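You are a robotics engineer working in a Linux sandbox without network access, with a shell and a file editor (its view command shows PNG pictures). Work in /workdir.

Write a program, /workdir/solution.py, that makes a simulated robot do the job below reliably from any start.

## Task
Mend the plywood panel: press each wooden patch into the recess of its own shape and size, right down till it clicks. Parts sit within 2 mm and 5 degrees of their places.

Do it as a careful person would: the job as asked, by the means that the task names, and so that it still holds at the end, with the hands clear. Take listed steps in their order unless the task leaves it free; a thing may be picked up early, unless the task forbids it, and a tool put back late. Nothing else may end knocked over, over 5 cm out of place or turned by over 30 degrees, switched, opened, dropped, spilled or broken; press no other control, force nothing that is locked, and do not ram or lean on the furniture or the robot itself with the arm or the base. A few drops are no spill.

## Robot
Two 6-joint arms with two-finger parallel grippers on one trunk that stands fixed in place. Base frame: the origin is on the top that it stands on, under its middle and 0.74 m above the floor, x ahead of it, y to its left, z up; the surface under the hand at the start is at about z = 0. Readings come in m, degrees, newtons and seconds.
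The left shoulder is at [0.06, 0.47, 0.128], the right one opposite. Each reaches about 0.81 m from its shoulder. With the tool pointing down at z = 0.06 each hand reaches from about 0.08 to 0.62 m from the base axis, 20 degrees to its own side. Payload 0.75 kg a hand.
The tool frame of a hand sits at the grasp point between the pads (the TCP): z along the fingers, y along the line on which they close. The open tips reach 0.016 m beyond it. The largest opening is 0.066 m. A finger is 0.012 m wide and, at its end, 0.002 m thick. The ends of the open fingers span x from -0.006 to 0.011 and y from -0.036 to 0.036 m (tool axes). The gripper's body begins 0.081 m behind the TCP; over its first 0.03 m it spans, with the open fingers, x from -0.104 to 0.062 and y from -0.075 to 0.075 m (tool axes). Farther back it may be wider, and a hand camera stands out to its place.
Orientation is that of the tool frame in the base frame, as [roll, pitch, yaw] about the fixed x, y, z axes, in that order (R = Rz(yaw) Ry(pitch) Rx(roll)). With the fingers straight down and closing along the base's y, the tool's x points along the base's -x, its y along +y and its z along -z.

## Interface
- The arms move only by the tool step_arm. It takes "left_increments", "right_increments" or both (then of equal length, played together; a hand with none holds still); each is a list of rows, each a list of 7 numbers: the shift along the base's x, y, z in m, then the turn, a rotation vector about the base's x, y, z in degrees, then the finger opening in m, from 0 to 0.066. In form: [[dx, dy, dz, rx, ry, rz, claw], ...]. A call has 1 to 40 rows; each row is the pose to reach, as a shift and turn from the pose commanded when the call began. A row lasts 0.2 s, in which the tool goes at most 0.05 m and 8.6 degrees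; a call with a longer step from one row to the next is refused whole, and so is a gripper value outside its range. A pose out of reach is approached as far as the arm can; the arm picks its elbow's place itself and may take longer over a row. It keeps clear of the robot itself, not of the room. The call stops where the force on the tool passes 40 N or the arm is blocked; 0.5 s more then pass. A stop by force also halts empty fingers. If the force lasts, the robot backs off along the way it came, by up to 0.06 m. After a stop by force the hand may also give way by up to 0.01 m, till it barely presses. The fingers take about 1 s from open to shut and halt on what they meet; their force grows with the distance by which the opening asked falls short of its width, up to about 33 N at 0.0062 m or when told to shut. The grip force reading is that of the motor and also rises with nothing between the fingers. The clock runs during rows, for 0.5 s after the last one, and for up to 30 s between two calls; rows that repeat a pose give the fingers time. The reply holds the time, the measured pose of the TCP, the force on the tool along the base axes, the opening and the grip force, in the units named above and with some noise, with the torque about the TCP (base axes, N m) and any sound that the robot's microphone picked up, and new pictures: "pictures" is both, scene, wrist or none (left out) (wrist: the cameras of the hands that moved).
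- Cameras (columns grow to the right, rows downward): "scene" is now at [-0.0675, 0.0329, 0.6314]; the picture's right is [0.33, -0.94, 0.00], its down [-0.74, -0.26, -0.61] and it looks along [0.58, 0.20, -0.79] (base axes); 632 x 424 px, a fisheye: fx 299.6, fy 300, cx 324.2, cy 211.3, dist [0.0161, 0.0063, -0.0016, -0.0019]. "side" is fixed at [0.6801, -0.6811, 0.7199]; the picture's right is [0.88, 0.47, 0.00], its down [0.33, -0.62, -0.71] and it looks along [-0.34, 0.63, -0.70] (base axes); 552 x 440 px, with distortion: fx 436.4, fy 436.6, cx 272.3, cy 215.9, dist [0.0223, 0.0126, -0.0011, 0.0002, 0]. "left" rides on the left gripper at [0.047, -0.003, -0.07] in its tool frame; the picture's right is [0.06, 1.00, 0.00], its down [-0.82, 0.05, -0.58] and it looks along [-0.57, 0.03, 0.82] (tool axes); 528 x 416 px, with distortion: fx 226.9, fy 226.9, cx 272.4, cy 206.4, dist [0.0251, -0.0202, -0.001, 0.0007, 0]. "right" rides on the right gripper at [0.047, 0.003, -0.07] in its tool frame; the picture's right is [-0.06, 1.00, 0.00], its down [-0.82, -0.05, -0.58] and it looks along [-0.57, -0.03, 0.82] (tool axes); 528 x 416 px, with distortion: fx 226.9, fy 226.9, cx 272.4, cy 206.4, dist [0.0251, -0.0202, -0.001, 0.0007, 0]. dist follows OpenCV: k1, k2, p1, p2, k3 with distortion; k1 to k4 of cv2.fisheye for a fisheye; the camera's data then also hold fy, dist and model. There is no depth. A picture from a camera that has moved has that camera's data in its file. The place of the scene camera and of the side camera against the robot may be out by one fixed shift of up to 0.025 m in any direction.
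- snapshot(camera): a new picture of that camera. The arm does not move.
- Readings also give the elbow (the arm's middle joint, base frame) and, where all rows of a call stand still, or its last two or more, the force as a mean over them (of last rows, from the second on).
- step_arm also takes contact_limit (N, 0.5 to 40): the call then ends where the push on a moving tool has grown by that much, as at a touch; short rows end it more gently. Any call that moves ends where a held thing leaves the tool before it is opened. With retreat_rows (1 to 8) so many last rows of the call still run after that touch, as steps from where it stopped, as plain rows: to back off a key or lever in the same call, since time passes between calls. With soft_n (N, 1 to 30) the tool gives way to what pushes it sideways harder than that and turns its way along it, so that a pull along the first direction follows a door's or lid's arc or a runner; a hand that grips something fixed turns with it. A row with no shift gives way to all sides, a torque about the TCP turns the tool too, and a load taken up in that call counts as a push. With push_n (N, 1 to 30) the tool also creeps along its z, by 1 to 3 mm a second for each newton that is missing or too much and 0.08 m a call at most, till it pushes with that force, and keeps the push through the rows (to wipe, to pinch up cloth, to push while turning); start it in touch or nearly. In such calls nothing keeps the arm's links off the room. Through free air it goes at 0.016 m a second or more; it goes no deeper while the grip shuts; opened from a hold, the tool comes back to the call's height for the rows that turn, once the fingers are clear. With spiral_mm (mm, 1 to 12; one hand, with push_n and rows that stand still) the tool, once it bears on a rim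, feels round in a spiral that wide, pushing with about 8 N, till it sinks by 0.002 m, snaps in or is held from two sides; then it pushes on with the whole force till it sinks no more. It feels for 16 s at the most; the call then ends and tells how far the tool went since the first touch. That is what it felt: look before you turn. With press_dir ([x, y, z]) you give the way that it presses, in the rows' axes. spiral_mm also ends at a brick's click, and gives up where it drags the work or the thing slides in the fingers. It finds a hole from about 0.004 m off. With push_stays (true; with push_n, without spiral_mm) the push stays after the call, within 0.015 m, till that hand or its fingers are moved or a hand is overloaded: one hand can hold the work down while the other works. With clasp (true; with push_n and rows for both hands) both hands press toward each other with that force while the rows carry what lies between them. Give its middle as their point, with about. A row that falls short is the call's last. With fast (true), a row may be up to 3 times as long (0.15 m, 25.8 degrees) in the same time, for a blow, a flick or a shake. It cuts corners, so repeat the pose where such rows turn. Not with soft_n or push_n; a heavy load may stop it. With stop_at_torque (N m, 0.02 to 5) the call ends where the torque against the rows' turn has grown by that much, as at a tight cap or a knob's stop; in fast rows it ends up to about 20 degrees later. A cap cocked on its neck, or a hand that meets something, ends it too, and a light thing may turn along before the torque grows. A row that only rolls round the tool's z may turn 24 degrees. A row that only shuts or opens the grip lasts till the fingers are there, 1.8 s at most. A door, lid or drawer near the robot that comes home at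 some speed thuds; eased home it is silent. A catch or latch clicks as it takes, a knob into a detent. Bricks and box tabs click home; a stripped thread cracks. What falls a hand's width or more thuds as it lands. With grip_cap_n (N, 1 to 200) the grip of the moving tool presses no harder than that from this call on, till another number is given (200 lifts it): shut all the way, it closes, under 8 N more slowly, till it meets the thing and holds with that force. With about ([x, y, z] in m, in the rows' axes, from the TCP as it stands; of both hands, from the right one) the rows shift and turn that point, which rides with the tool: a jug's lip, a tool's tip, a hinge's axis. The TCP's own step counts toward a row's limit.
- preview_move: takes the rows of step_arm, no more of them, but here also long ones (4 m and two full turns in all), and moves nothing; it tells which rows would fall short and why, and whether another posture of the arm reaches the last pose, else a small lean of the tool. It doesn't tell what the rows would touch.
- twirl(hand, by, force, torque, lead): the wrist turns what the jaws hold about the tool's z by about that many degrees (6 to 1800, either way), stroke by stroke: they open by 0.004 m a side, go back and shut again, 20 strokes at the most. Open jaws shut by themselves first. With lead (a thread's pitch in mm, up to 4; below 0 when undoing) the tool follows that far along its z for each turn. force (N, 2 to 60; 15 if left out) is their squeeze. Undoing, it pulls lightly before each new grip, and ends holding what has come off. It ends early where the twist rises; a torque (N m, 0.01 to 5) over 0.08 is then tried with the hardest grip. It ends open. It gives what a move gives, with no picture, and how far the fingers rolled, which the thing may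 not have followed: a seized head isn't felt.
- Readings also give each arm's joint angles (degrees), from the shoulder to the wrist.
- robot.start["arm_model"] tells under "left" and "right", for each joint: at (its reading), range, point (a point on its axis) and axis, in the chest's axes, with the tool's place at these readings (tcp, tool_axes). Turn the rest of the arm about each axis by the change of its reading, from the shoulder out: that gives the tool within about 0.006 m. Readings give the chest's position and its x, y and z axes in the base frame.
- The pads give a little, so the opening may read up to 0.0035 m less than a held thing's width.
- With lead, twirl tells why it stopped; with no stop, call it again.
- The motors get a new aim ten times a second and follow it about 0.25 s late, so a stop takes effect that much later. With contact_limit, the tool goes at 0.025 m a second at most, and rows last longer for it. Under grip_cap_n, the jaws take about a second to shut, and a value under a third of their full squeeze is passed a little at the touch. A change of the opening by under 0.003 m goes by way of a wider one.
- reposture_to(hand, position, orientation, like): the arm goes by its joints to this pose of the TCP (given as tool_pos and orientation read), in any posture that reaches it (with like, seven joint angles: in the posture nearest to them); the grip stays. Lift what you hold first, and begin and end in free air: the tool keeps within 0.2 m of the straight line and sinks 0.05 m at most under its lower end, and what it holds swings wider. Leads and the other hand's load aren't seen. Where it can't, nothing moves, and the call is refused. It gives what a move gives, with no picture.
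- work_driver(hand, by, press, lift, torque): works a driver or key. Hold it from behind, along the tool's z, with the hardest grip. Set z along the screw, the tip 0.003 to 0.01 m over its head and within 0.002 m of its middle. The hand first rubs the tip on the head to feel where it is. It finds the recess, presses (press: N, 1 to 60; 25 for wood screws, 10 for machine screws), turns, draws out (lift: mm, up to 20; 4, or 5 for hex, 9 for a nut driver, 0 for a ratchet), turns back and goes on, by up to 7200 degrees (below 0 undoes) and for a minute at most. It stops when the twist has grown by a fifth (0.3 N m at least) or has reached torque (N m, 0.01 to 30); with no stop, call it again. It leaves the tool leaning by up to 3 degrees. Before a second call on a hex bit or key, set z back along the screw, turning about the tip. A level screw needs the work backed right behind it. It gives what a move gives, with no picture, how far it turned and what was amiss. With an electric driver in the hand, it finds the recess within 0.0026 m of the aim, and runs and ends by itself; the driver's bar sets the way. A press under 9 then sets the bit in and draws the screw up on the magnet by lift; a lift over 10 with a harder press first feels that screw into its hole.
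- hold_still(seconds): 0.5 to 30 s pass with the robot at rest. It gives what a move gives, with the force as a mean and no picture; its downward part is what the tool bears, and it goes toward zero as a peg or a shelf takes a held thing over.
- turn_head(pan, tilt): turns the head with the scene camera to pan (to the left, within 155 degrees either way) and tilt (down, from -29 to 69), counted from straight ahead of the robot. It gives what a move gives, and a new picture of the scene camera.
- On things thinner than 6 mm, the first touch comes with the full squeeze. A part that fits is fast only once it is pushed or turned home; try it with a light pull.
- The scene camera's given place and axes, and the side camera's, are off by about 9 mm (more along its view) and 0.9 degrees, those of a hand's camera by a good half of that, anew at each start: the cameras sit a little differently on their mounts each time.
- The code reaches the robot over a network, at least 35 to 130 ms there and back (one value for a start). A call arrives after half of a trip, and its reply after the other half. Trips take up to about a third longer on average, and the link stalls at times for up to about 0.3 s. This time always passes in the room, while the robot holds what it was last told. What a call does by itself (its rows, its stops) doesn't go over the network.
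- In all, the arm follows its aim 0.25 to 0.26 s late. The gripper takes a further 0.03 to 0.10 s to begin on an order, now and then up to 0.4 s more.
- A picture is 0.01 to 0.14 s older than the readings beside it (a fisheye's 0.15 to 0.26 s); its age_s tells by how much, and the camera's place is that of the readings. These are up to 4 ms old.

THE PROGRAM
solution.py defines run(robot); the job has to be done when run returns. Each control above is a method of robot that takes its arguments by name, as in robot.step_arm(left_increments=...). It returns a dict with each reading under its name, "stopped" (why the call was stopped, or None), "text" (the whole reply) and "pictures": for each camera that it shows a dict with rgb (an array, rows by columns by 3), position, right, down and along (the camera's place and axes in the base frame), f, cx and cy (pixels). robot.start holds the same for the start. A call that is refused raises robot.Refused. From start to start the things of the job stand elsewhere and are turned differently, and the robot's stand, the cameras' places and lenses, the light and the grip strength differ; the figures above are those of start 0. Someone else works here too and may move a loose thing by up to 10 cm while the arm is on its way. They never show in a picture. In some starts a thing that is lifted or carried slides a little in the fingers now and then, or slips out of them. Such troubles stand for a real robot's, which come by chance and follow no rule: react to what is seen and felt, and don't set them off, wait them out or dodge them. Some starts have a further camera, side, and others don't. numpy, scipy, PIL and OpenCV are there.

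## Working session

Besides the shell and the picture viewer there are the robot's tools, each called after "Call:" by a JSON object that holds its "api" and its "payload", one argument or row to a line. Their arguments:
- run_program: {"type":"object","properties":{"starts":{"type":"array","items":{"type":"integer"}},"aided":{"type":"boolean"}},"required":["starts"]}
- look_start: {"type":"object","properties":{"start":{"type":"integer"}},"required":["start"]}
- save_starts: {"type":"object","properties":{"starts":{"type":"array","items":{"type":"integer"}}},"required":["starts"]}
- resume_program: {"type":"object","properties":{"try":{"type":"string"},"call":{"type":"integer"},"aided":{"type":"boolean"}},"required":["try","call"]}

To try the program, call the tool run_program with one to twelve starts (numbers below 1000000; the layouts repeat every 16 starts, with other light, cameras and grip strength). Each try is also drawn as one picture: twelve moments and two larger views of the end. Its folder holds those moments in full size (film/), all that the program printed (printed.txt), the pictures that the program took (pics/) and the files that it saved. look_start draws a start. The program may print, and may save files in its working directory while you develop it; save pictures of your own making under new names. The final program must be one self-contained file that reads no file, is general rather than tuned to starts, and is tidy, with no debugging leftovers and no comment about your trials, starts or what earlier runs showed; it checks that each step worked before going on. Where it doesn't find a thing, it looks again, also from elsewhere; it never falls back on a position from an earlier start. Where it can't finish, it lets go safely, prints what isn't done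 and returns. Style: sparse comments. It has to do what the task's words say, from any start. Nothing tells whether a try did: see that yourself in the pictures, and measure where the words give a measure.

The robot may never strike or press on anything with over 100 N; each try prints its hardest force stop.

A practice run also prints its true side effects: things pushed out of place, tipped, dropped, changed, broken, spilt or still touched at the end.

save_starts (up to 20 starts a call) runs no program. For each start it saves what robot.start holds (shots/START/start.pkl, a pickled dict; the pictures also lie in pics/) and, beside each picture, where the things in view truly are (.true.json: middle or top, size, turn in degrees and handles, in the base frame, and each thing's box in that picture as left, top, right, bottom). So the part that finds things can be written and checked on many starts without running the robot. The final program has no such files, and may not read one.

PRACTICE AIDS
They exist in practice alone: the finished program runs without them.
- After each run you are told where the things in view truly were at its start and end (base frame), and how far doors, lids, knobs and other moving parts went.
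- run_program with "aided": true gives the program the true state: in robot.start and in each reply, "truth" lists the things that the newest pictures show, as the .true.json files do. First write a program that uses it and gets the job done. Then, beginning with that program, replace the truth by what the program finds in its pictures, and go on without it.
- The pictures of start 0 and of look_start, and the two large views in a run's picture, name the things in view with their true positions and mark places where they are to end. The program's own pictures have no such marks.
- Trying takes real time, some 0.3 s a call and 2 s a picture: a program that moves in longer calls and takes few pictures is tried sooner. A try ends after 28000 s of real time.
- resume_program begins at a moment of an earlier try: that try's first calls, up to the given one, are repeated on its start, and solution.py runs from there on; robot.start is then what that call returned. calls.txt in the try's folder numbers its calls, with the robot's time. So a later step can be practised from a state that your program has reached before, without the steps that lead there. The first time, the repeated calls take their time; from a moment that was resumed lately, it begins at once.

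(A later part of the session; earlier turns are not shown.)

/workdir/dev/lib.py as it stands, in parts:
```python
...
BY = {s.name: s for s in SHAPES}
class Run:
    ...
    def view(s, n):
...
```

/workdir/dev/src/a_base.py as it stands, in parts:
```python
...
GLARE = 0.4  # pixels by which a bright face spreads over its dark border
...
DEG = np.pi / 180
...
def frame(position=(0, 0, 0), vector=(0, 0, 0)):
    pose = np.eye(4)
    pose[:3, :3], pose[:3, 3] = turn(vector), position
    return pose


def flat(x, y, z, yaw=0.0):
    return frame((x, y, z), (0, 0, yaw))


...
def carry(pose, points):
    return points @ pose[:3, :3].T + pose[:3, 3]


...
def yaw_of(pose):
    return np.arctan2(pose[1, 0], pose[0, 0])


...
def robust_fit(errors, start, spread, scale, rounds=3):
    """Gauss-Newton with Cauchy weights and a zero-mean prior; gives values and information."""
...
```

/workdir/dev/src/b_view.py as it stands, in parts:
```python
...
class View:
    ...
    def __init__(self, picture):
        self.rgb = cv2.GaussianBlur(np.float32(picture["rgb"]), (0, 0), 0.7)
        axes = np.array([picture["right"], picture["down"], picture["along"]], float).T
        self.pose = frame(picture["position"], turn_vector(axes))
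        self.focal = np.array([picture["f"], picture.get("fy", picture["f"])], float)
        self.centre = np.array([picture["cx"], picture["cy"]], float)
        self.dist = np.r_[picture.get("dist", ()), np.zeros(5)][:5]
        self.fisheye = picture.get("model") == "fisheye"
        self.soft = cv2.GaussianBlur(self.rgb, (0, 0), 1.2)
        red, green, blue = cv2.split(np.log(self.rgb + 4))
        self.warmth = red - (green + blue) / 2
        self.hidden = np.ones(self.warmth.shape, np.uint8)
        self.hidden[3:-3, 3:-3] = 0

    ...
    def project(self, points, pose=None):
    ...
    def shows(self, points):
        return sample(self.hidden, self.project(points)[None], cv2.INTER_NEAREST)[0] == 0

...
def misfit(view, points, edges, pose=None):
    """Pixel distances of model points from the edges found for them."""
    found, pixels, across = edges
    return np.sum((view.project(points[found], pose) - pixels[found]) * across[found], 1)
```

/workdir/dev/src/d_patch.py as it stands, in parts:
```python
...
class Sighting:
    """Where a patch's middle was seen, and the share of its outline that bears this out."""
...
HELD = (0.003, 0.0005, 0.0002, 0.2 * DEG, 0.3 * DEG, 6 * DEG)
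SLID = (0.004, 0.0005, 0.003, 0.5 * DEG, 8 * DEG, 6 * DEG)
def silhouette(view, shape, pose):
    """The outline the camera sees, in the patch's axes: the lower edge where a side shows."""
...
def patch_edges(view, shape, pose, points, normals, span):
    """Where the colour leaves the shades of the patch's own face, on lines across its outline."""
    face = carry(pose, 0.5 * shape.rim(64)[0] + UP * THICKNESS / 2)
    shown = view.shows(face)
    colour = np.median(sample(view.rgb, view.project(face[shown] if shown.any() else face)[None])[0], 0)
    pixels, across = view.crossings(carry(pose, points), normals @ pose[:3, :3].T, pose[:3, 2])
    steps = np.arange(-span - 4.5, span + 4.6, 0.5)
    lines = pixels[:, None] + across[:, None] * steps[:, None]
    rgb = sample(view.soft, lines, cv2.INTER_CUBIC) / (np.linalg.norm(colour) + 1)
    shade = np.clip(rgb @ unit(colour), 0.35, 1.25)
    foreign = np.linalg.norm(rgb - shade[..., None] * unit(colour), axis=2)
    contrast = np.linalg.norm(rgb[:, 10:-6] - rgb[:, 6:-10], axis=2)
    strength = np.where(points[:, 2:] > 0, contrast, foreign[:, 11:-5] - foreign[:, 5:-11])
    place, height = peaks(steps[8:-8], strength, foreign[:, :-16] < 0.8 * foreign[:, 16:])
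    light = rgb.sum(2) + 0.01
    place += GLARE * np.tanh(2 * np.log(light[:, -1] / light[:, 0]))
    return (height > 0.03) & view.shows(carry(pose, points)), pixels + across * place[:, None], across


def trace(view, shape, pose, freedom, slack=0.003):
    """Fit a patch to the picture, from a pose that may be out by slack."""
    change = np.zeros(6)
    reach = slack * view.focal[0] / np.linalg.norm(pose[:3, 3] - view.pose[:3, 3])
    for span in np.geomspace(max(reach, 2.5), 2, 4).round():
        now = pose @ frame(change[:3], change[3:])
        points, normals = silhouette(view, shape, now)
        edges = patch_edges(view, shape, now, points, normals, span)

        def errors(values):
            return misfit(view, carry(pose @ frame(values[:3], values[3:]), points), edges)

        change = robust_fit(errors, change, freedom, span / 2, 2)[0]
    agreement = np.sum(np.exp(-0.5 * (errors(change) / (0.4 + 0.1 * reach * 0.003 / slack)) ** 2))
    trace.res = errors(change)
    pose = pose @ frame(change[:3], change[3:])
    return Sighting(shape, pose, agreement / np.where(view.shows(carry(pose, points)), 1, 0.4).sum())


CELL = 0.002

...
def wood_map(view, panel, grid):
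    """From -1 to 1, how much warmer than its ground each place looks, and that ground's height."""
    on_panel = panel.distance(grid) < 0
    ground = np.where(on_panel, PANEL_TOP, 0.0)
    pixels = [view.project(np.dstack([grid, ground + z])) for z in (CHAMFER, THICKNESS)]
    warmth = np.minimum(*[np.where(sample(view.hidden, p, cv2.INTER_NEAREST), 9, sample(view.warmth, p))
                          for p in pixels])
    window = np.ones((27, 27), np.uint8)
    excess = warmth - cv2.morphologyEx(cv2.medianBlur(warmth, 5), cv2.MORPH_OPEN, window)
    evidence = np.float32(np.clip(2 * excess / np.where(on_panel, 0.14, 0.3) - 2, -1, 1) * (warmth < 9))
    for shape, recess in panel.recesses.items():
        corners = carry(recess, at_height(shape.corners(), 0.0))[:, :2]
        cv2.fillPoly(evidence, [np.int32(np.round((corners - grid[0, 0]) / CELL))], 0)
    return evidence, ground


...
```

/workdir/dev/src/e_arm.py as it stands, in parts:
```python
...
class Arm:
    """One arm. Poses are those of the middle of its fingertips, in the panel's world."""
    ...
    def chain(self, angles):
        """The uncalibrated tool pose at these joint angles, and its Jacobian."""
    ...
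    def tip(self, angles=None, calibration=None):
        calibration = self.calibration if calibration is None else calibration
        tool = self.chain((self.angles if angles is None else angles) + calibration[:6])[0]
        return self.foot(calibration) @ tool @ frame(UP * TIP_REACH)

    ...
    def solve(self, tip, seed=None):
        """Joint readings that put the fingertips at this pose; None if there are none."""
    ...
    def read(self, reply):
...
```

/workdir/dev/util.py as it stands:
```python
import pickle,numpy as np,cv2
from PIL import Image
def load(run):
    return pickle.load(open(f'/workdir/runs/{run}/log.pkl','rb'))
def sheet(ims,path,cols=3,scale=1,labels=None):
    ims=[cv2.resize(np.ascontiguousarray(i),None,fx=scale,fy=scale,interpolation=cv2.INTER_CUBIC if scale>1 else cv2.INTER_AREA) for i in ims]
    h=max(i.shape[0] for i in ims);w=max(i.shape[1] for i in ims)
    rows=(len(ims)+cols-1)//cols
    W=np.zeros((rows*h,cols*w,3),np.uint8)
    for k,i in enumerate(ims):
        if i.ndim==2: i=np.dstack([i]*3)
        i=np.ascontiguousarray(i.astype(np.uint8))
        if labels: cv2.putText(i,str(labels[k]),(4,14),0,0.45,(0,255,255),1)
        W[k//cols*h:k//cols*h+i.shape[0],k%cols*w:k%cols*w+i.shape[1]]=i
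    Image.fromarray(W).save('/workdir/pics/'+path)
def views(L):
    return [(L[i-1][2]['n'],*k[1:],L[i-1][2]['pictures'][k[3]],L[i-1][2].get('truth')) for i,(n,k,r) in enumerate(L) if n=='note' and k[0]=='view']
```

View /workdir/pics/a1.png

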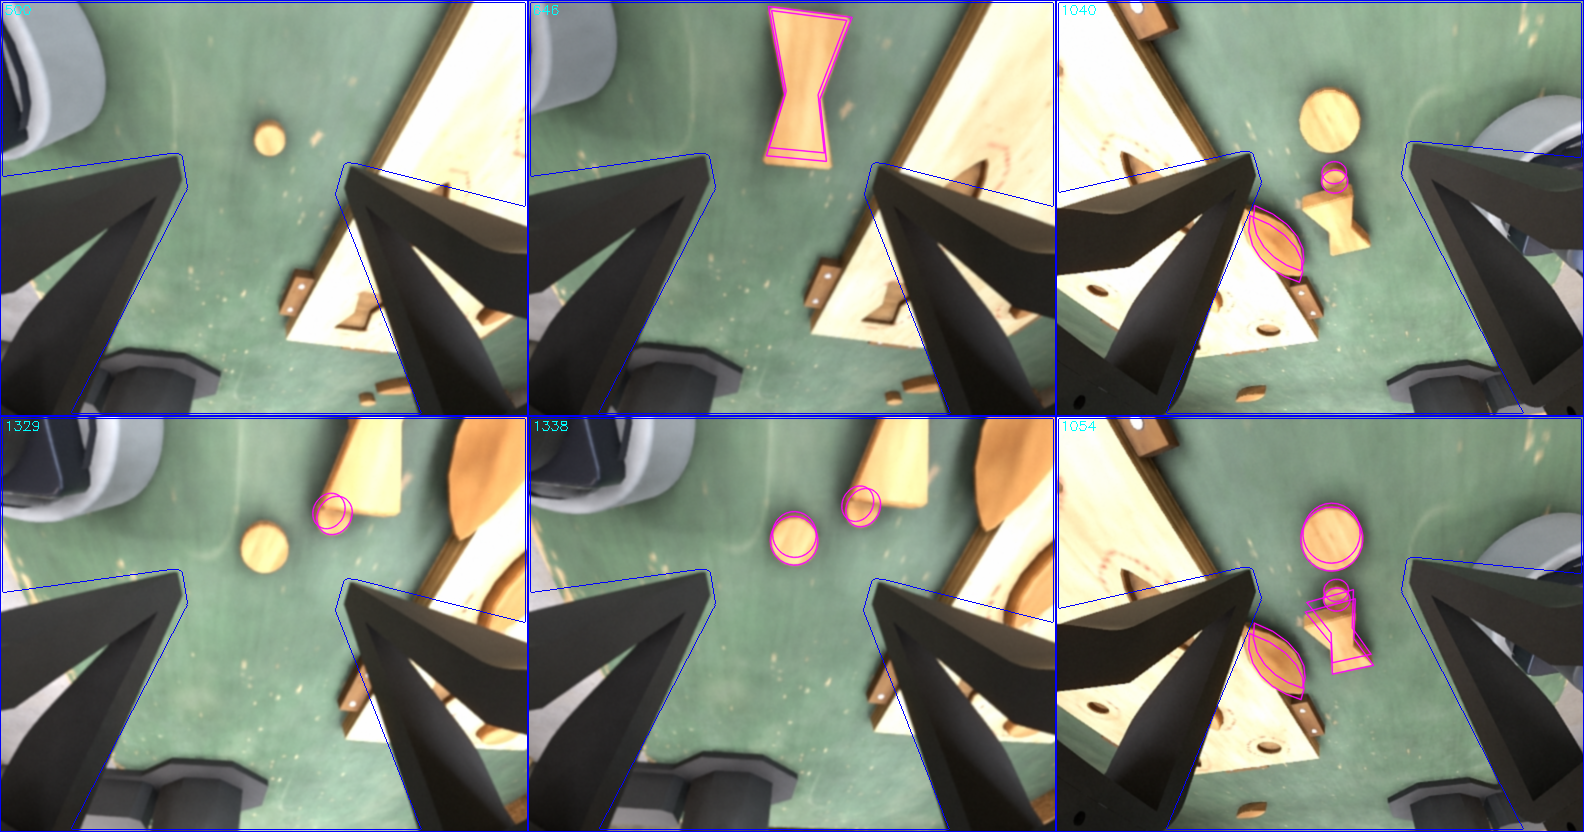

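```bash
cd /workdir/dev && cat > a2.py <<'EOF'
from lib import *
R = Run(10)
for n, c in ((500, (270, 138)), (1040, (274, 120)), (1329, (264, 130)), (1338, (266, 122))):
    v = R.view(n); print(n, v.rgb[c[1], c[0]], v.warmth[c[1], c[0]], 'ground', v.rgb[c[1], c[0]-60], v.warmth[c[1], c[0]-60])
ims = []
import os
S = sorted(map(int, os.listdir('../shots')))
print(S)
for s in S:
    ims.append(pickle.load(open(f'../shots/{s}/start.pkl','rb'))['pictures']['scene']['rgb'])
sheet(ims, 'a1.png', 4, 0.62, S)
EOF
python3 a2.py; df -h /workdir | tail -1; du -sh /workdir/runs
```

```text
500 [254.85 236.8  166.98] 0.24351168 ground [139.52 164.33 137.93] -0.07416487
1040 [251.79 231.19 157.59] 0.2716546 ground [162.26 190.81 167.85] -0.095787525
1329 [254.99 253.51 179.09] 0.17625952 ground [143.56 173.31 145.15] -0.09717703
1338 [254.88 228.95 161.59] 0.2762084 ground [129.28 156.4  131.04] -0.09920263
[0, 1, 2, 3, 4, 5, 6, 7, 8, 9, 10, 11, 12, 13, 14, 15]
/dev/vda        252G  2.0G   80G   3% /
482M	/workdir/runs
```

View /workdir/pics/a1.png

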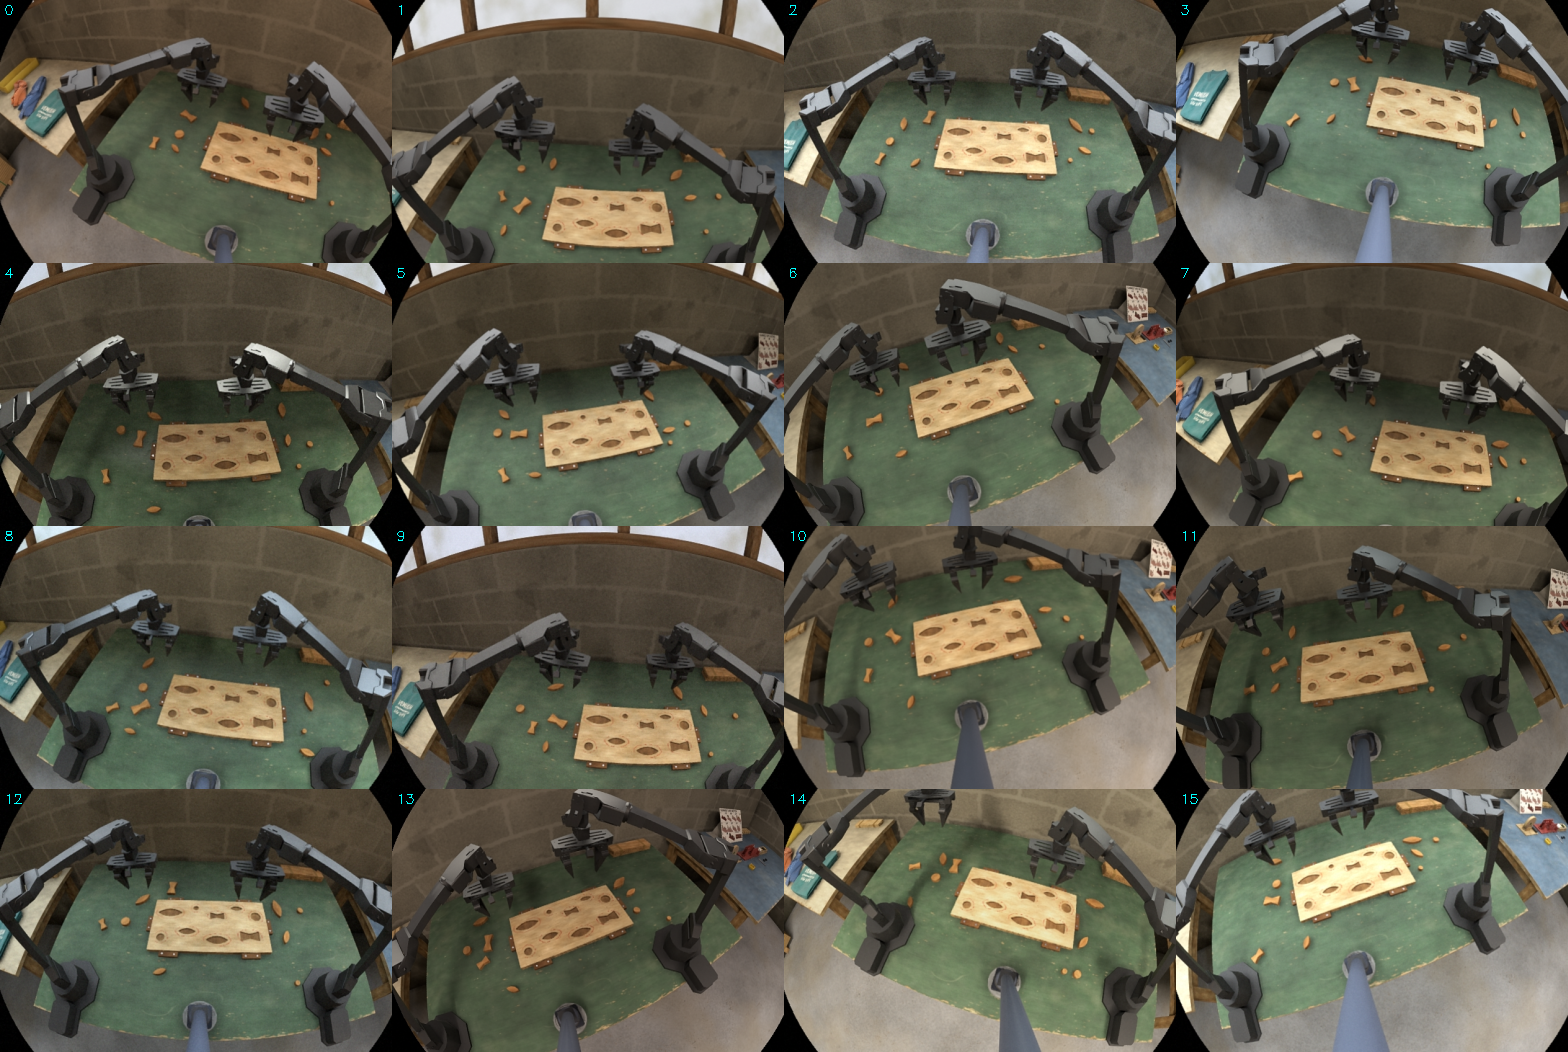

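```bash
cd /workdir/dev && cp -r src src_v1 && python3 - <<'EOF'
import re
p='src/b_view.py'; s=open(p).read()
s=s.replace("""        self.warmth = red - (green + blue) / 2
""","""        burnt_out = np.clip((self.rgb[..., 0] - 225) / 30, 0, 1)
        self.warmth = red - (green + blue) / 2 + 0.6 * burnt_out * (green - blue)
""")
open(p,'w').write(s)
p='src/d_patch.py'; s=open(p).read()
s=s.replace("""    light = rgb.sum(2) + 0.01
    place += GLARE * np.tanh(2 * np.log(light[:, -1] / light[:, 0]))
""","")
a=s.index('def trace('); b=s.index('CELL = 0.002')
s=s[:a]+'''def trace(view, shape, pose, freedom, slack=0.003):
    """Fit a patch to the picture, from a pose that may be out by slack."""
    change = np.zeros(7)
    scale = view.focal[0] / np.linalg.norm(pose[:3, 3] - view.pose[:3, 3])
    for span in np.geomspace(max(slack * scale, 2.5), 2, 4).round():
        now = pose @ frame(change[:3], change[3:6])
        points, normals = silhouette(view, shape, now)
        edges = patch_edges(view, shape, now, points, normals, span)

        def errors(values):
            return misfit(view, carry(pose @ frame(values[:3], values[3:6]), points), edges) + values[6]

        change = robust_fit(errors, change, (*freedom, trace.b), span / 2, 2)[0]
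    agreement = np.sum(np.exp(-0.5 * (errors(change) / (0.4 + 0.0003 * scale)) ** 2))
    trace.res = errors(change); trace.bias = change[6]
    pose = pose @ frame(change[:3], change[3:6])
    return Sighting(shape, pose, agreement / np.where(view.shows(carry(pose, points)), 1, 0.4).sum())
trace.b = 0.3

'''+s[b:]
s=s.replace("np.where(on_panel, 0.14, 0.3)","np.where(on_panel, 0.14, 0.25)")
open(p,'w').write(s)
EOF
cat >> lib.py <<'EOF'
def zoom(v, f, span=2, N=300):
    pts, nr = silhouette(v, f.shape, f.pose); p = v.project(carry(f.pose, pts)); c = (p.max(0) + p.min(0)) / 2; h = int(np.ptp(p, axis=0).max() / 2 * 1.25) + 4; k = N / (2 * h)
    M = np.array([[k, 0, N / 2 - k * c[0]], [0, k, N / 2 - k * c[1]]]); im = cv2.warpAffine(np.uint8(np.clip(v.rgb, 0, 255)), M, (N, N), flags=cv2.INTER_CUBIC)
    ok, e, _ = patch_edges(v, f.shape, f.pose, pts, nr, span)
    for q in p: cv2.circle(im, tuple(np.int32(np.round(M @ np.r_[q, 1]))), 1, (0, 255, 255), -1)
    for q in e[ok]: cv2.circle(im, tuple(np.int32(np.round(M @ np.r_[q, 1]))), 1, (255, 0, 255), -1)
    return im
def _p(pose): return np.r_[pose[:3, 3] * 1e3, pose[:2, 2] / DEG, yaw_of(pose) / DEG].round(1)
def _g(grip): return _p(frame(vector=(0, np.pi, 0)) @ grip)
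EOF
cat > a3.py <<'EOF'
from lib import *
R = Run(10); ims = []; lab = []; g0 = None
for n, (_, _, name, a, b) in R.grips.items():
    if 520 < n < 553 or 740 < n < 769: continue
    v = R.view(n); sh = BY[name]
    first = (n - 3) in R.looks
    if first:
        w = R.view(n - 3); p = w.tip @ a; p = flat(*p[:2, 3], .0075, yaw_of(p))
        f = trace(w, sh, p, (0.004, 0.004, 1e-5, 1e-4, 1e-4, .2)); g0 = np.linalg.inv(w.tip) @ f.pose
        print(n - 3, v.side, name, 'lying', round(f.support, 2), 'bias', round(trace.bias, 2), _g(g0)); g0[1, 3] = 0
        ims.append(zoom(w, f)); lab.append(f'{n-3} {f.support:.2f}')
    f = trace(v, sh, v.tip @ g0, HELD); bias = trace.bias
    ims.append(zoom(v, f)); lab.append(f'{n} {f.support:.2f}')
    s = trace(v, sh, v.tip @ g0, SLID)
    print('   ', n, 'held', round(f.support, 2), 'bias', round(bias, 2), _g(np.linalg.inv(v.tip) @ f.pose), '| slid', round(s.support, 2), round(trace.bias, 2), _g(np.linalg.inv(v.tip) @ s.pose))
sheet(ims[:24], 'a1.png', 6, 0.88, lab)
EOF
python3 a3.py
```

```text
Traceback (most recent call last):
  File "/workdir/dev/a3.py", line 10, in <module>
    print(n - 3, v.side, name, 'lying', round(f.support, 2), 'bias', round(trace.bias, 2), _g(g0)); g0[1, 3] = 0
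                                                                                           ^^
NameError: name '_g' is not defined. Did you mean: '_'?
```

View /workdir/pics/a1.png

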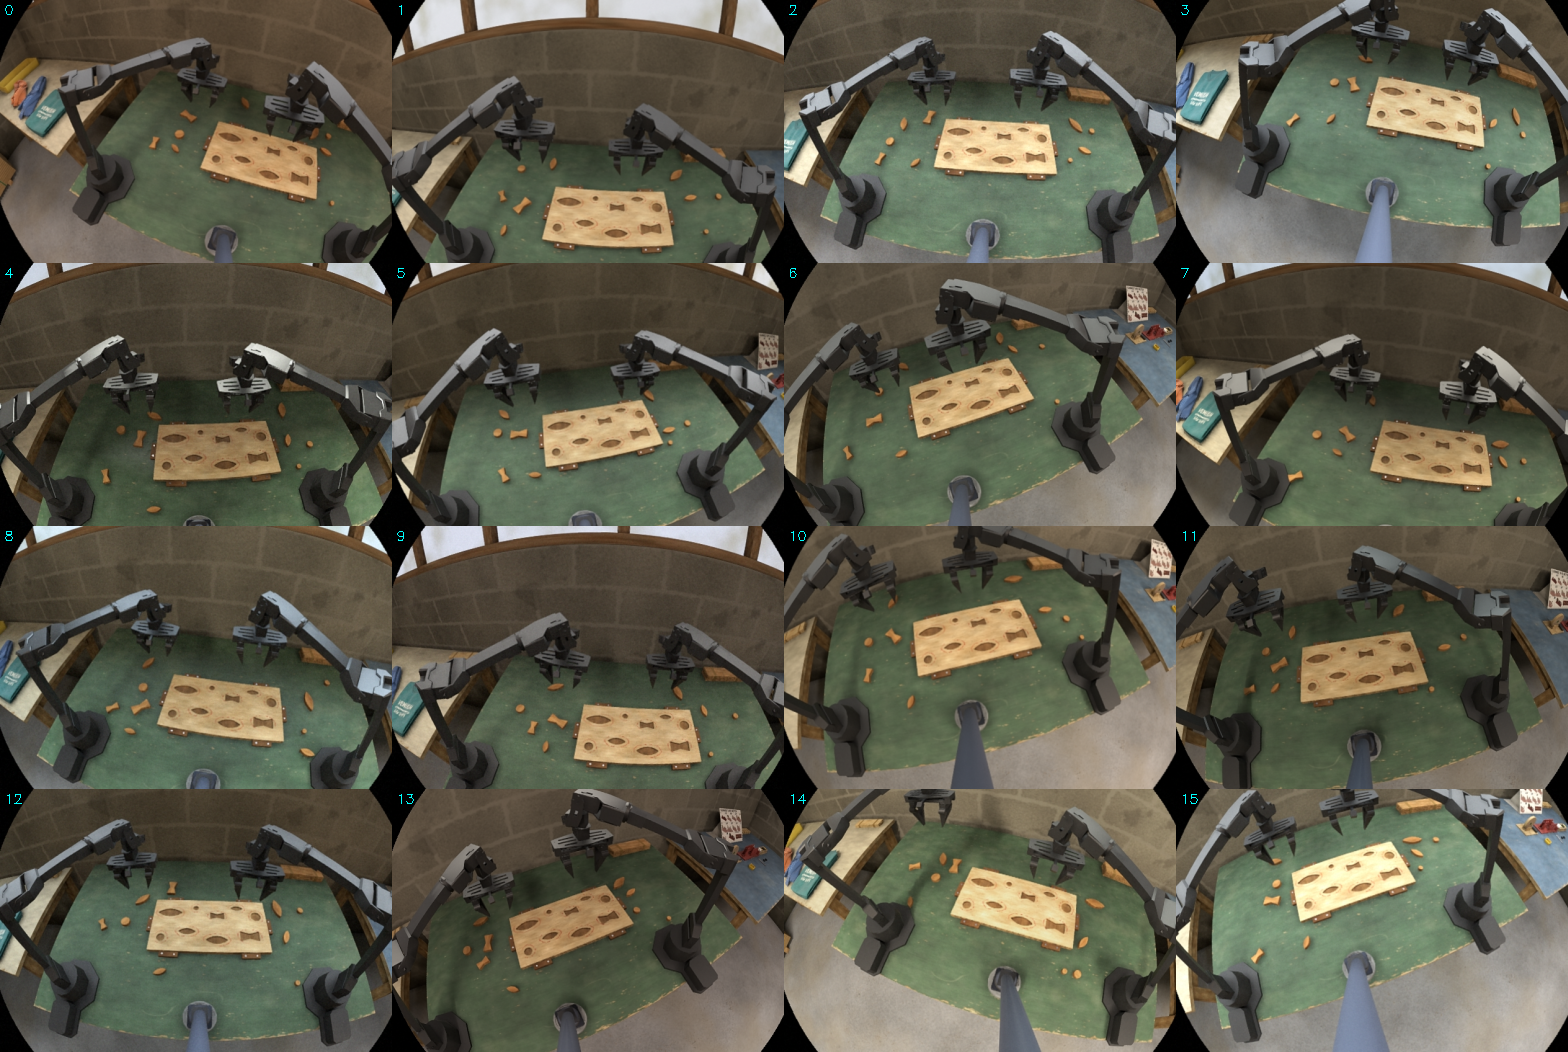

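```bash
cd /workdir/dev && sed -i 's/_p(/pp(/g; s/_g(/gg(/g' lib.py a3.py && python3 a3.py
```

```text
42 right small boat lying 0.69 bias -0.36 [-1.5 -0.1  1.6  0.7 -0.   0.2]
    45 held 0.71 bias 0.02 [-1.1  0.3  1.6  0.6 -0.1 -0.1] | slid 0.76 -0.1 [-0.3  0.3 -0.2 -4.8 -0.   0. ]
    49 held 0.64 bias 0.08 [-1.2  0.3  1.7  0.6 -0.   0. ] | slid 0.74 -0.09 [-0.4  0.3 -0.3 -5.6 -0.   0.1]
110 left small boat lying 0.76 bias -0.24 [ 0.4 -0.1  0.6  0.3  0.6  0.7]
    113 held 0.76 bias -0.04 [0.5 0.3 0.6 0.3 0.6 0.3] | slid 0.77 -0.09 [ 0.6  0.3  0.3 -1.   0.6  0.3]
    115 held 0.77 bias 0.12 [ 0.3  0.1  0.6  0.2  0.6 -0.1] | slid 0.78 -0.02 [ 0.2  0.1  0.4 -1.6  0.5 -0.1]
138 left tiny boat lying 0.69 bias -0.35 [-0.7 -0.4  1.6  0.4  0.   0.4]
    141 held 0.72 bias -0.01 [-0.6  0.2  1.6  0.3 -0.   0.7] | slid 0.67 -0.05 [-1.6  0.3  1.4 -6.8  0.   0.1]
    145 held 0.7 bias 0.15 [-0.7  0.3  1.6  0.3 -0.   0.4] | slid 0.77 0.01 [-0.8  0.2  1.1 -3.9 -0.2  0.5]
208 right tiny boat lying 0.66 bias -0.41 [ 0.3  0.2  1.9  0.1 -0.4 -0.4]
    211 held 0.69 bias -0.18 [-2.1  0.4  1.8  0.  -0.4 -0.4] | slid 0.71 -0.12 [ -1.9   0.4  -0.  -10.4  -0.2  -0.8]
    213 held 0.57 bias 0.08 [-2.1  0.4  1.9  0.1 -0.3 -0.3] | slid 0.53 0.08 [-2.6 -0.2  5.5 -2.6  0.1 -3.3]
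230 right small round lying 0.86 bias -0.59 [-0.1 -0.1  1.3  0.6  0.  -3.6]
    233 held 0.75 bias -0.56 [-0.3  0.3  1.2  0.6  0.  -3.3] | slid 0.74 -0.05 [ 0.3  0.3 -0.2 -2.4  0.2 -3.1]
    237 held 0.73 bias -0.5 [-0.   0.3  1.2  0.6  0.  -3.5] | slid 0.75 -0.05 [ 0.5  0.3  0.1 -2.2  0.2 -3.7]
511 left large butterfly lying 0.85 bias -0.08 [-0.6 -0.4  0.6  0.8 -0.2  0. ]
    514 held 0.61 bias -0.0 [-0.6  0.2  0.6  0.9 -0.2 -0.2] | slid 0.61 -0.01 [-0.6  0.2  0.6  1.  -0.2 -0.2]
    518 held 0.75 bias -0.08 [-1.4  0.5  0.6  1.  -0.2  1. ] | slid 0.75 -0.01 [-1.4  0.5  0.5  1.1 -0.1  0.9]
564 left small butterfly lying 0.71 bias -0.05 [ 0.7 -0.1  1.2  0.3 -0.2  0.1]
    567 held 0.48 bias 0.18 [ 1.1  0.3  1.2  0.3 -0.2 -0.2] | slid 0.48 -0.0 [ 1.   0.3  1.1  2.  -0.1 -0.2]
    572 held 0.68 bias 0.1 [-2.9  0.4  1.2  0.2 -0.2 -0.3] | slid 0.49 -0.1 [ 2.2  0.3 -4.  -0.1 -0.1 -0.6]
624 right small butterfly lying 0.85 bias -0.44 [-0.4 -0.4 -0.3  0.4 -0.4  0. ]
    627 held 0.68 bias -0.12 [-3.5  0.  -0.2  0.2 -0.4 -0. ] | slid 0.71 -0.02 [-3.5  0.  -0.3 -1.2 -0.4 -0. ]
    629 held 0.72 bias 0.36 [-3.5  0.4 -0.2  0.5 -0.4 -0.4] | slid 0.71 0.02 [-3.6  0.4  0.6  1.6 -0.3 -0.4]
728 right large boat lying 0.7 bias -0.54 [-0.7  0.8  1.4  0.4  0.  -0. ]
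    731 held 0.65 bias -0.31 [-0.5  0.5  1.4  0.2  0.  -0.2] | slid 0.74 -0.1 [-0.8  0.5 -0.6 -4.   0.  -0. ]
    735 held 0.59 bias -0.56 [-0.2 -0.   1.3  0.4 -0.   3.8] | slid 0.66 -0.11 [-0.6  0.  -1.4 -4.7 -0.2  3.6]
779 left large round lying 0.82 bias -0.08 [-0.5  0.   1.7  0.9 -0.1  1.2]
    782 held 0.82 bias -0.17 [-0.2  0.2  1.7  0.9 -0.1  1.1] | slid 0.82 0.0 [-0.   0.3  1.  -0.6 -0.2  1. ]
    786 held 0.81 bias -0.11 [-0.2  0.2  1.7  0.9 -0.1  0.8] | slid 0.82 0.01 [-0.1  0.2  1.3  0.1 -0.2  1.3]
1060 right large round lying 0.82 bias -0.49 [0.8 0.1 0.2 0.3 0.3 0.5]
    1063 held 0.76 bias -0.33 [ 0.9  0.3  0.1  0.3  0.2 -0.2] | slid 0.78 -0.03 [ 1.   0.3 -0.9 -5.4  0.2  1.1]
    1065 held 0.78 bias -0.2 [0.7 0.4 0.2 0.3 0.2 0.7] | slid 0.77 -0.02 [ 0.6  0.3 -0.6 -6.3  0.1  1.9]
1097 left medium boat lying 0.7 bias -0.06 [-1.4  0.3 -0.4  9.9 -0.2  0.1]
    1100 held 0.75 bias -0.02 [-2.7  0.2 -0.2  9.7 -0.1  0.3] | slid 0.8 -0.05 [-2.7  0.2 -1.5  6.7  0.   0.2]
    1102 held 0.68 bias -0.12 [-2.9  0.2 -0.2  9.8 -0.1  0.1] | slid 0.74 -0.08 [-2.9  0.2 -1.2  7.6  0.2  0.1]
1122 right medium round lying 0.81 bias -0.34 [ 0.7  1.   3.  -0.2 -0.1  1.7]
    1125 held 0.83 bias -0.2 [ 0.8  0.3  3.  -0.2 -0.1  1.2] | slid 0.82 -0.01 [ 1.   0.3  2.5 -0.9 -0.1  1.7]
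    1129 held 0.43 bias -0.79 [-0.6  0.3  2.8 -0.2 -0.1  3.2] | slid 0.78 -0.1 [ 1.   0.3 -1.5 -0.4 -0.1  0.8]
1442 left medium round lying 0.81 bias -0.51 [ 0.4 -0.1 -0.2  0.4 -0.  -1.8]
    1445 held 0.8 bias -0.55 [ 0.7  0.2 -0.3  0.4 -0.  -2.1] | slid 0.82 -0.03 [ 1.4  0.2 -1.8 -0.7  0.  -2.7]
    1447 held 0.8 bias -0.44 [ 0.4  0.3 -0.3  0.5 -0.  -1.2] | slid 0.82 -0.02 [ 1.   0.3 -1.3  2.1 -0.  -2. ]
```

View /workdir/pics/a1.png

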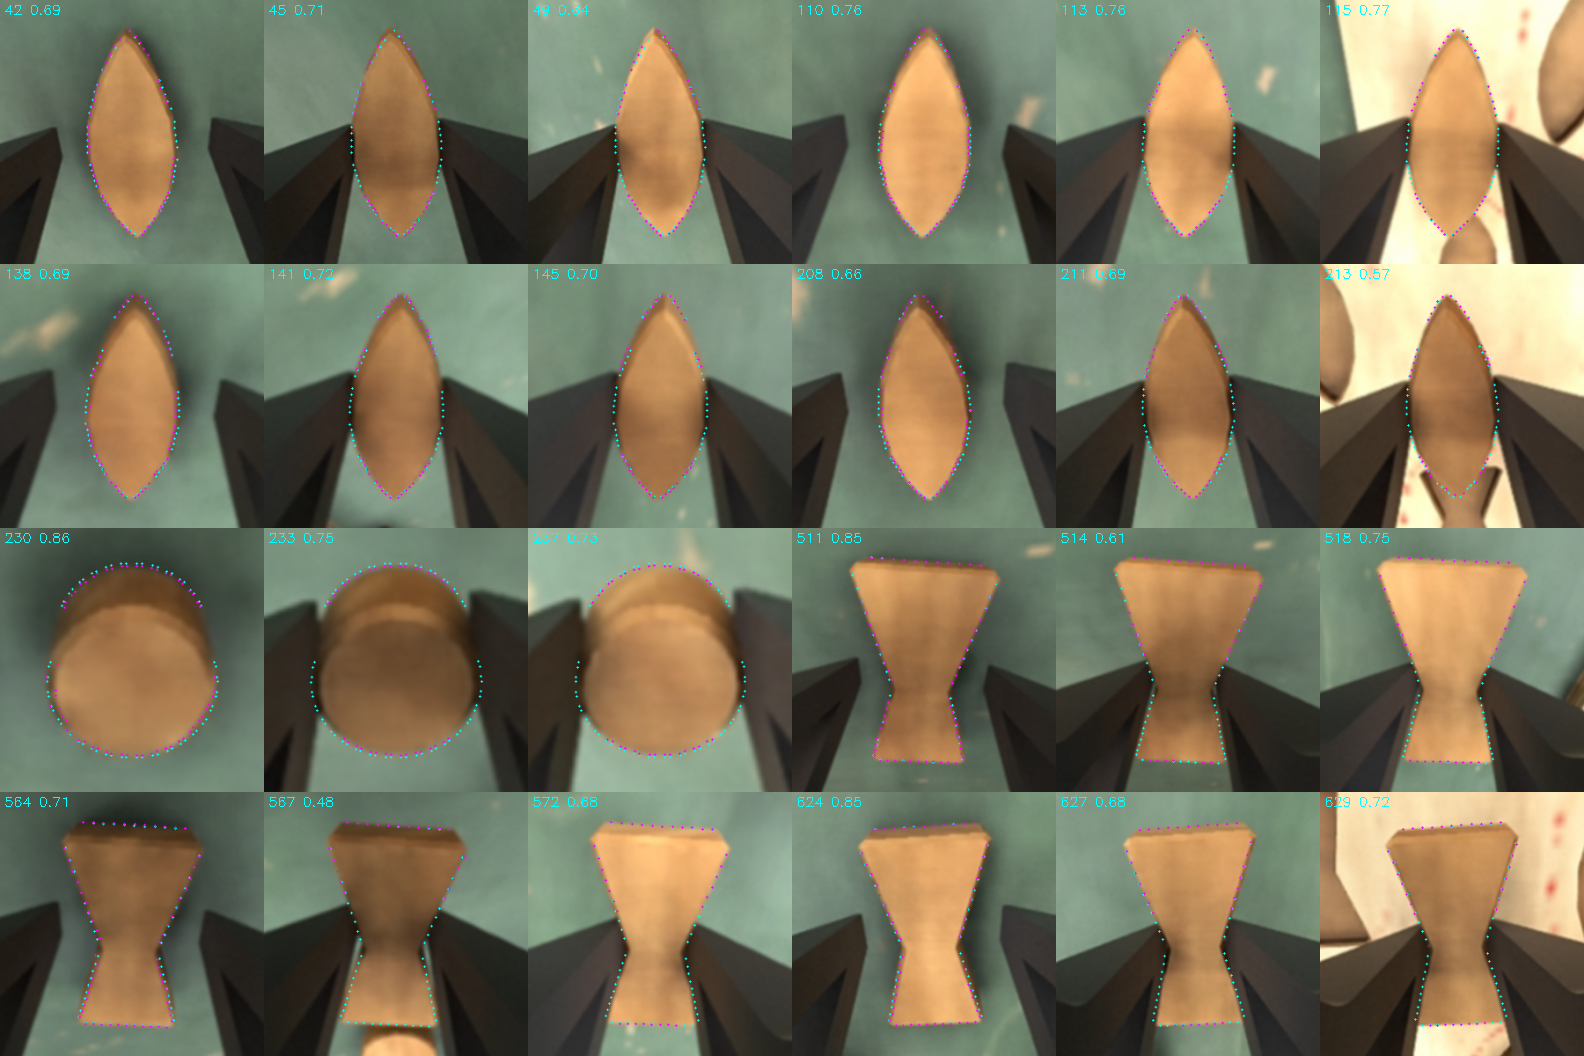

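```bash
cd /workdir/dev && cat > a4.py <<'EOF'
from lib import *
R = Run(sys.argv[1])
class Fake:
    start = R.L[0][2]
arms = {s: Arm(Fake, s) for s in ('left', 'right')}
cmd = {s: None for s in arms}
rng = list(map(int, sys.argv[2:]))
for lo, hi in zip(rng[::2], rng[1::2]):
    prev = None
    for n in range(lo, hi + 1):
        name, k, r = R.calls[n]
        if name != 'step_arm': print(n, name); continue
        side = 'left' if 'left_increments' in k else 'right'; a = arms[side]; q0 = a.angles.copy(); p0 = a.tip(); a.read(r)
        row = np.array(k[side + '_increments'][-1])
        J = a.chain(a.angles)[1]; dq = np.linalg.solve(J, np.r_[row[:3], row[3:6] * DEG])
        print(n, side[0], len(k[side + '_increments']), 'cmd', dq / DEG, 'moved', (a.angles - q0) / DEG, 'tip', a.tip()[:3, 3] * 1e3, r[side + '_force'], r.get('heard') or '')
    print()
EOF
python3 a4.py 10 116 126 1066 1077 1448 1459
```

```text
116 l 6 cmd [-5.13  6.69 -3.7  -0.92  0.32 -4.27] moved [ 17.59  16.46   6.28  -2.5  -24.38 -73.45] tip [311.97  54.25  32.81] [0.0, -2.3, 5.8] 
117 l 2 cmd [ 0.    0.61 -0.01  0.41 -0.77  0.32] moved [-0.03  0.56  0.2   0.42 -1.12  0.06] tip [311.9   51.79  27.1 ] [1.3, -1.6, 4.7] 
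118 l 2 cmd [-0.   -0.   -0.   -0.23  0.14  0.  ] moved [-0.    0.04  0.05  0.05 -0.04  0.  ] tip [311.65  51.88  26.52] [-0.7, -1.2, 4.6] 
119 l 2 cmd [ 0.   -2.68  0.14 -0.16  0.02  0.01] moved [ 0.01 -0.07 -0.03 -0.22  0.63 -0.01] tip [311.24  54.05  27.29] [-1.3, 1.0, -8.4] 
120 l 2 cmd [-0.   -0.01 -0.    0.28 -0.55  0.01] moved [-0.02 -0.22  0.   -0.05 -0.91  0.4 ] tip [313.38  50.91  29.24] [6.6, -11.8, -3.5] 
121 l 2 cmd [ 0.    2.5  -0.14  0.13  0.51 -0.43] moved [-0.05  0.29 -0.    0.13  0.28 -0.28] tip [312.58  52.27  26.73] [-2.3, 6.7, 2.1] 
122 l 2 cmd [ 0.   -2.56  0.13  0.12  0.05 -0.22] moved [ 0.06 -0.16 -0.03  0.38  0.55 -0.61] tip [310.17  52.76  28.19] [1.3, -2.6, -7.6] 
123 l 2 cmd [-0.01 -0.01 -0.   -0.44 -0.4   0.52] moved [-0.   -0.22 -0.05 -0.19 -0.42  0.39] tip [311.89  51.16  30.37] [6.4, -11.7, -3.2] 
124 l 2 cmd [-0.    2.6  -0.13 -0.2   0.52  0.12] moved [-0.06  0.18  0.05 -0.38 -0.01  0.01] tip [313.16  52.55  28.6 ] [1.8, -2.6, 4.6] 
125 l 5 cmd [ 0.13  0.85  1.31 -0.01 -2.13  0.16] moved [ 0.09  0.42  1.21 -0.03 -1.79  0.18] tip [312.04  53.02  19.27] [3.2, -5.8, 14.0] snap
126 l 1 cmd [-0.02 -1.66 -0.04 -0.05  0.12 -0.17] moved [ 0.02 -0.02  0.03 -0.1  -0.03  0.04] tip [312.2   53.11  19.33] [-3.4, 5.2, -2.6] 

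1066 r 7 cmd [ 7.99  0.77  2.56  0.32 -3.12  8.03] moved [-14.84   1.    39.16  -1.28 -39.05 -44.88] tip [ 394.02 -223.57   37.86] [3.0, 0.7, 5.9] 
1067 r 2 cmd [ 0.06  0.57  0.8   0.14 -1.17 -0.6 ] moved [ 0.07  0.63  0.78  0.26 -1.23 -0.51] tip [ 392.11 -223.19   29.61] [-1.0, -1.7, 3.5] 
1068 r 2 cmd [-0.   -0.    0.   -0.33  0.04 -0.05] moved [-0.02  0.    0.08 -0.22 -0.02 -0.11] tip [ 392.28 -224.12   29.24] [2.6, 2.3, 5.1] 
1069 r 2 cmd [-0.   -2.23  0.07  0.35 -0.04  0.02] moved [ 0.01 -0.03  0.05  0.11  0.08  0.03] tip [ 391.56 -224.09   29.24] [8.7, 5.2, -4.9] 
1070 r 2 cmd [-0.   -0.14  0.01 -0.04 -0.19  0.02] moved [-0.   -0.28 -0.03  0.01 -0.45 -0.  ] tip [ 393.39 -222.65   31.35] [13.0, 9.3, -1.9] 
1071 r 2 cmd [ 0.    2.21 -0.06 -0.29  0.49  0.02] moved [ 0.01  0.01  0.19 -0.3   0.21 -0.13] tip [ 392.37 -224.62   30.42] [-1.7, -1.9, 2.9] 
1072 r 2 cmd [-0.   -0.   -0.    0.29 -0.58  0.33] moved [ 0.02  0.22 -0.02  0.28 -0.01  0.21] tip [ 391.54 -223.87   28.89] [-1.5, -3.1, 5.1] 
1073 r 2 cmd [ 0.   -2.17  0.08 -0.35 -0.13 -0.  ] moved [-0.01 -0.05  0.09 -0.27 -0.18  0.2 ] tip [ 392.28 -224.54   28.81] [7.3, 5.7, -4.4] 
1074 r 2 cmd [ 0.   -0.2   0.01  0.31 -0.13 -0.37] moved [ 0.01 -0.22  0.04  0.3  -0.03 -0.51] tip [ 391.86 -223.54   30.22] [5.6, 4.9, -6.2] 
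1075 r 5 cmd [-0.05  3.26  0.9   0.   -1.63 -0.06] moved [-0.02  0.85  0.68 -0.02 -1.78 -0.04] tip [ 392.63 -223.13   20.89] [3.7, 1.9, 6.3] 
1076 r 3 cmd [-0.    0.57  0.41  0.   -0.97 -0.01] moved [ 0.    0.09  0.22 -0.01 -0.41  0.11] tip [ 392.6  -223.15   19.22] [4.4, 1.9, 17.9] snap
1077 r 1 cmd [-0.08 -1.73 -0.56 -0.09  0.69  0.05] moved [-0.    0.    0.   -0.   -0.01  0.  ] tip [ 392.6  -223.15   19.17] [-1.1, 0.2, -1.7] 

1448 l 7 cmd [-7.72  1.92  3.58  0.07 -3.61 -7.55] moved [ -4.55 -18.68  26.35   1.68  -8.24  28.26] tip [282.94 152.81  37.69] [1.0, -0.7, 5.0] 
1449 l 2 cmd [ 0.35  0.82  0.51 -0.3  -1.15  0.38] moved [ 0.01  0.58  0.43 -0.05 -1.11  0.12] tip [283.27 152.49  31.91] [2.4, -1.7, 5.9] 
1450 l 2 cmd [-0.    0.19 -0.    0.78  0.32 -0.92] moved [ 0.05  0.18  0.12  0.42  0.06 -0.35] tip [281.18 152.63  30.15] [0.3, 0.6, 4.0] 
1451 l 2 cmd [-0.    0.    0.   -0.34 -0.64 -0.07] moved [ 0.06  0.07  0.05 -0.04 -0.48 -0.15] tip [281.7  151.38  29.45] [2.2, -2.7, 6.0] 
1452 l 2 cmd [-0.   -2.09  0.05 -0.12  0.38  0.52] moved [ 0.02 -0.14  0.05 -0.12  0.39  0.21] tip [281.04 152.82  30.11] [6.3, -8.7, -5.2] 
1453 l 2 cmd [ 0.   -0.01 -0.   -0.04 -0.54  0.03] moved [ 0.01 -0.1   0.   -0.05 -0.4   0.14] tip [282.06 151.47  30.83] [7.9, -10.5, -3.2] 
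1454 l 2 cmd [ 0.01  0.01  0.   -0.03  0.48 -0.36] moved [-0.01 -0.08  0.07 -0.04 -0.09 -0.36] tip [282.21 151.54  31.05] [7.6, -11.1, -4.0] 
1455 l 2 cmd [-0.01  0.    0.    0.33  0.17  0.36] moved [ 0.02 -0.02  0.11 -0.02  0.01  0.58] tip [281.72 152.07  30.67] [8.0, -11.3, -3.2] 
1456 l 5 cmd [ 0.    2.93  1.12  0.01 -2.25 -0.02] moved [ 0.07  0.4   0.85  0.01 -1.75  0.13] tip [281.43 151.54  24.39] [3.2, -2.0, 9.8] 
1457 l 4 cmd [-0.    0.63  0.42  0.   -1.05 -0.01] moved [ 0.01  0.38  0.18 -0.21 -1.07  0.03] tip [283.06 150.11  21.2 ] [3.9, -3.9, 14.2] 
1458 l 4 cmd [-0.    0.86  0.54  0.01 -1.4  -0.01] moved [ 0.01  0.23  0.36  0.05 -0.59  0.18] tip [282.51 150.53  18.12] [-0.2, 0.2, 30.2] snap
1459 l 1 cmd [ 0.09 -2.55 -0.68 -0.34  1.09  0.52] moved [ 0.1  -0.02 -0.06 -0.18  0.07  0.18] tip [282.46 150.31  18.49] [1.4, -0.6, -4.5] 
```

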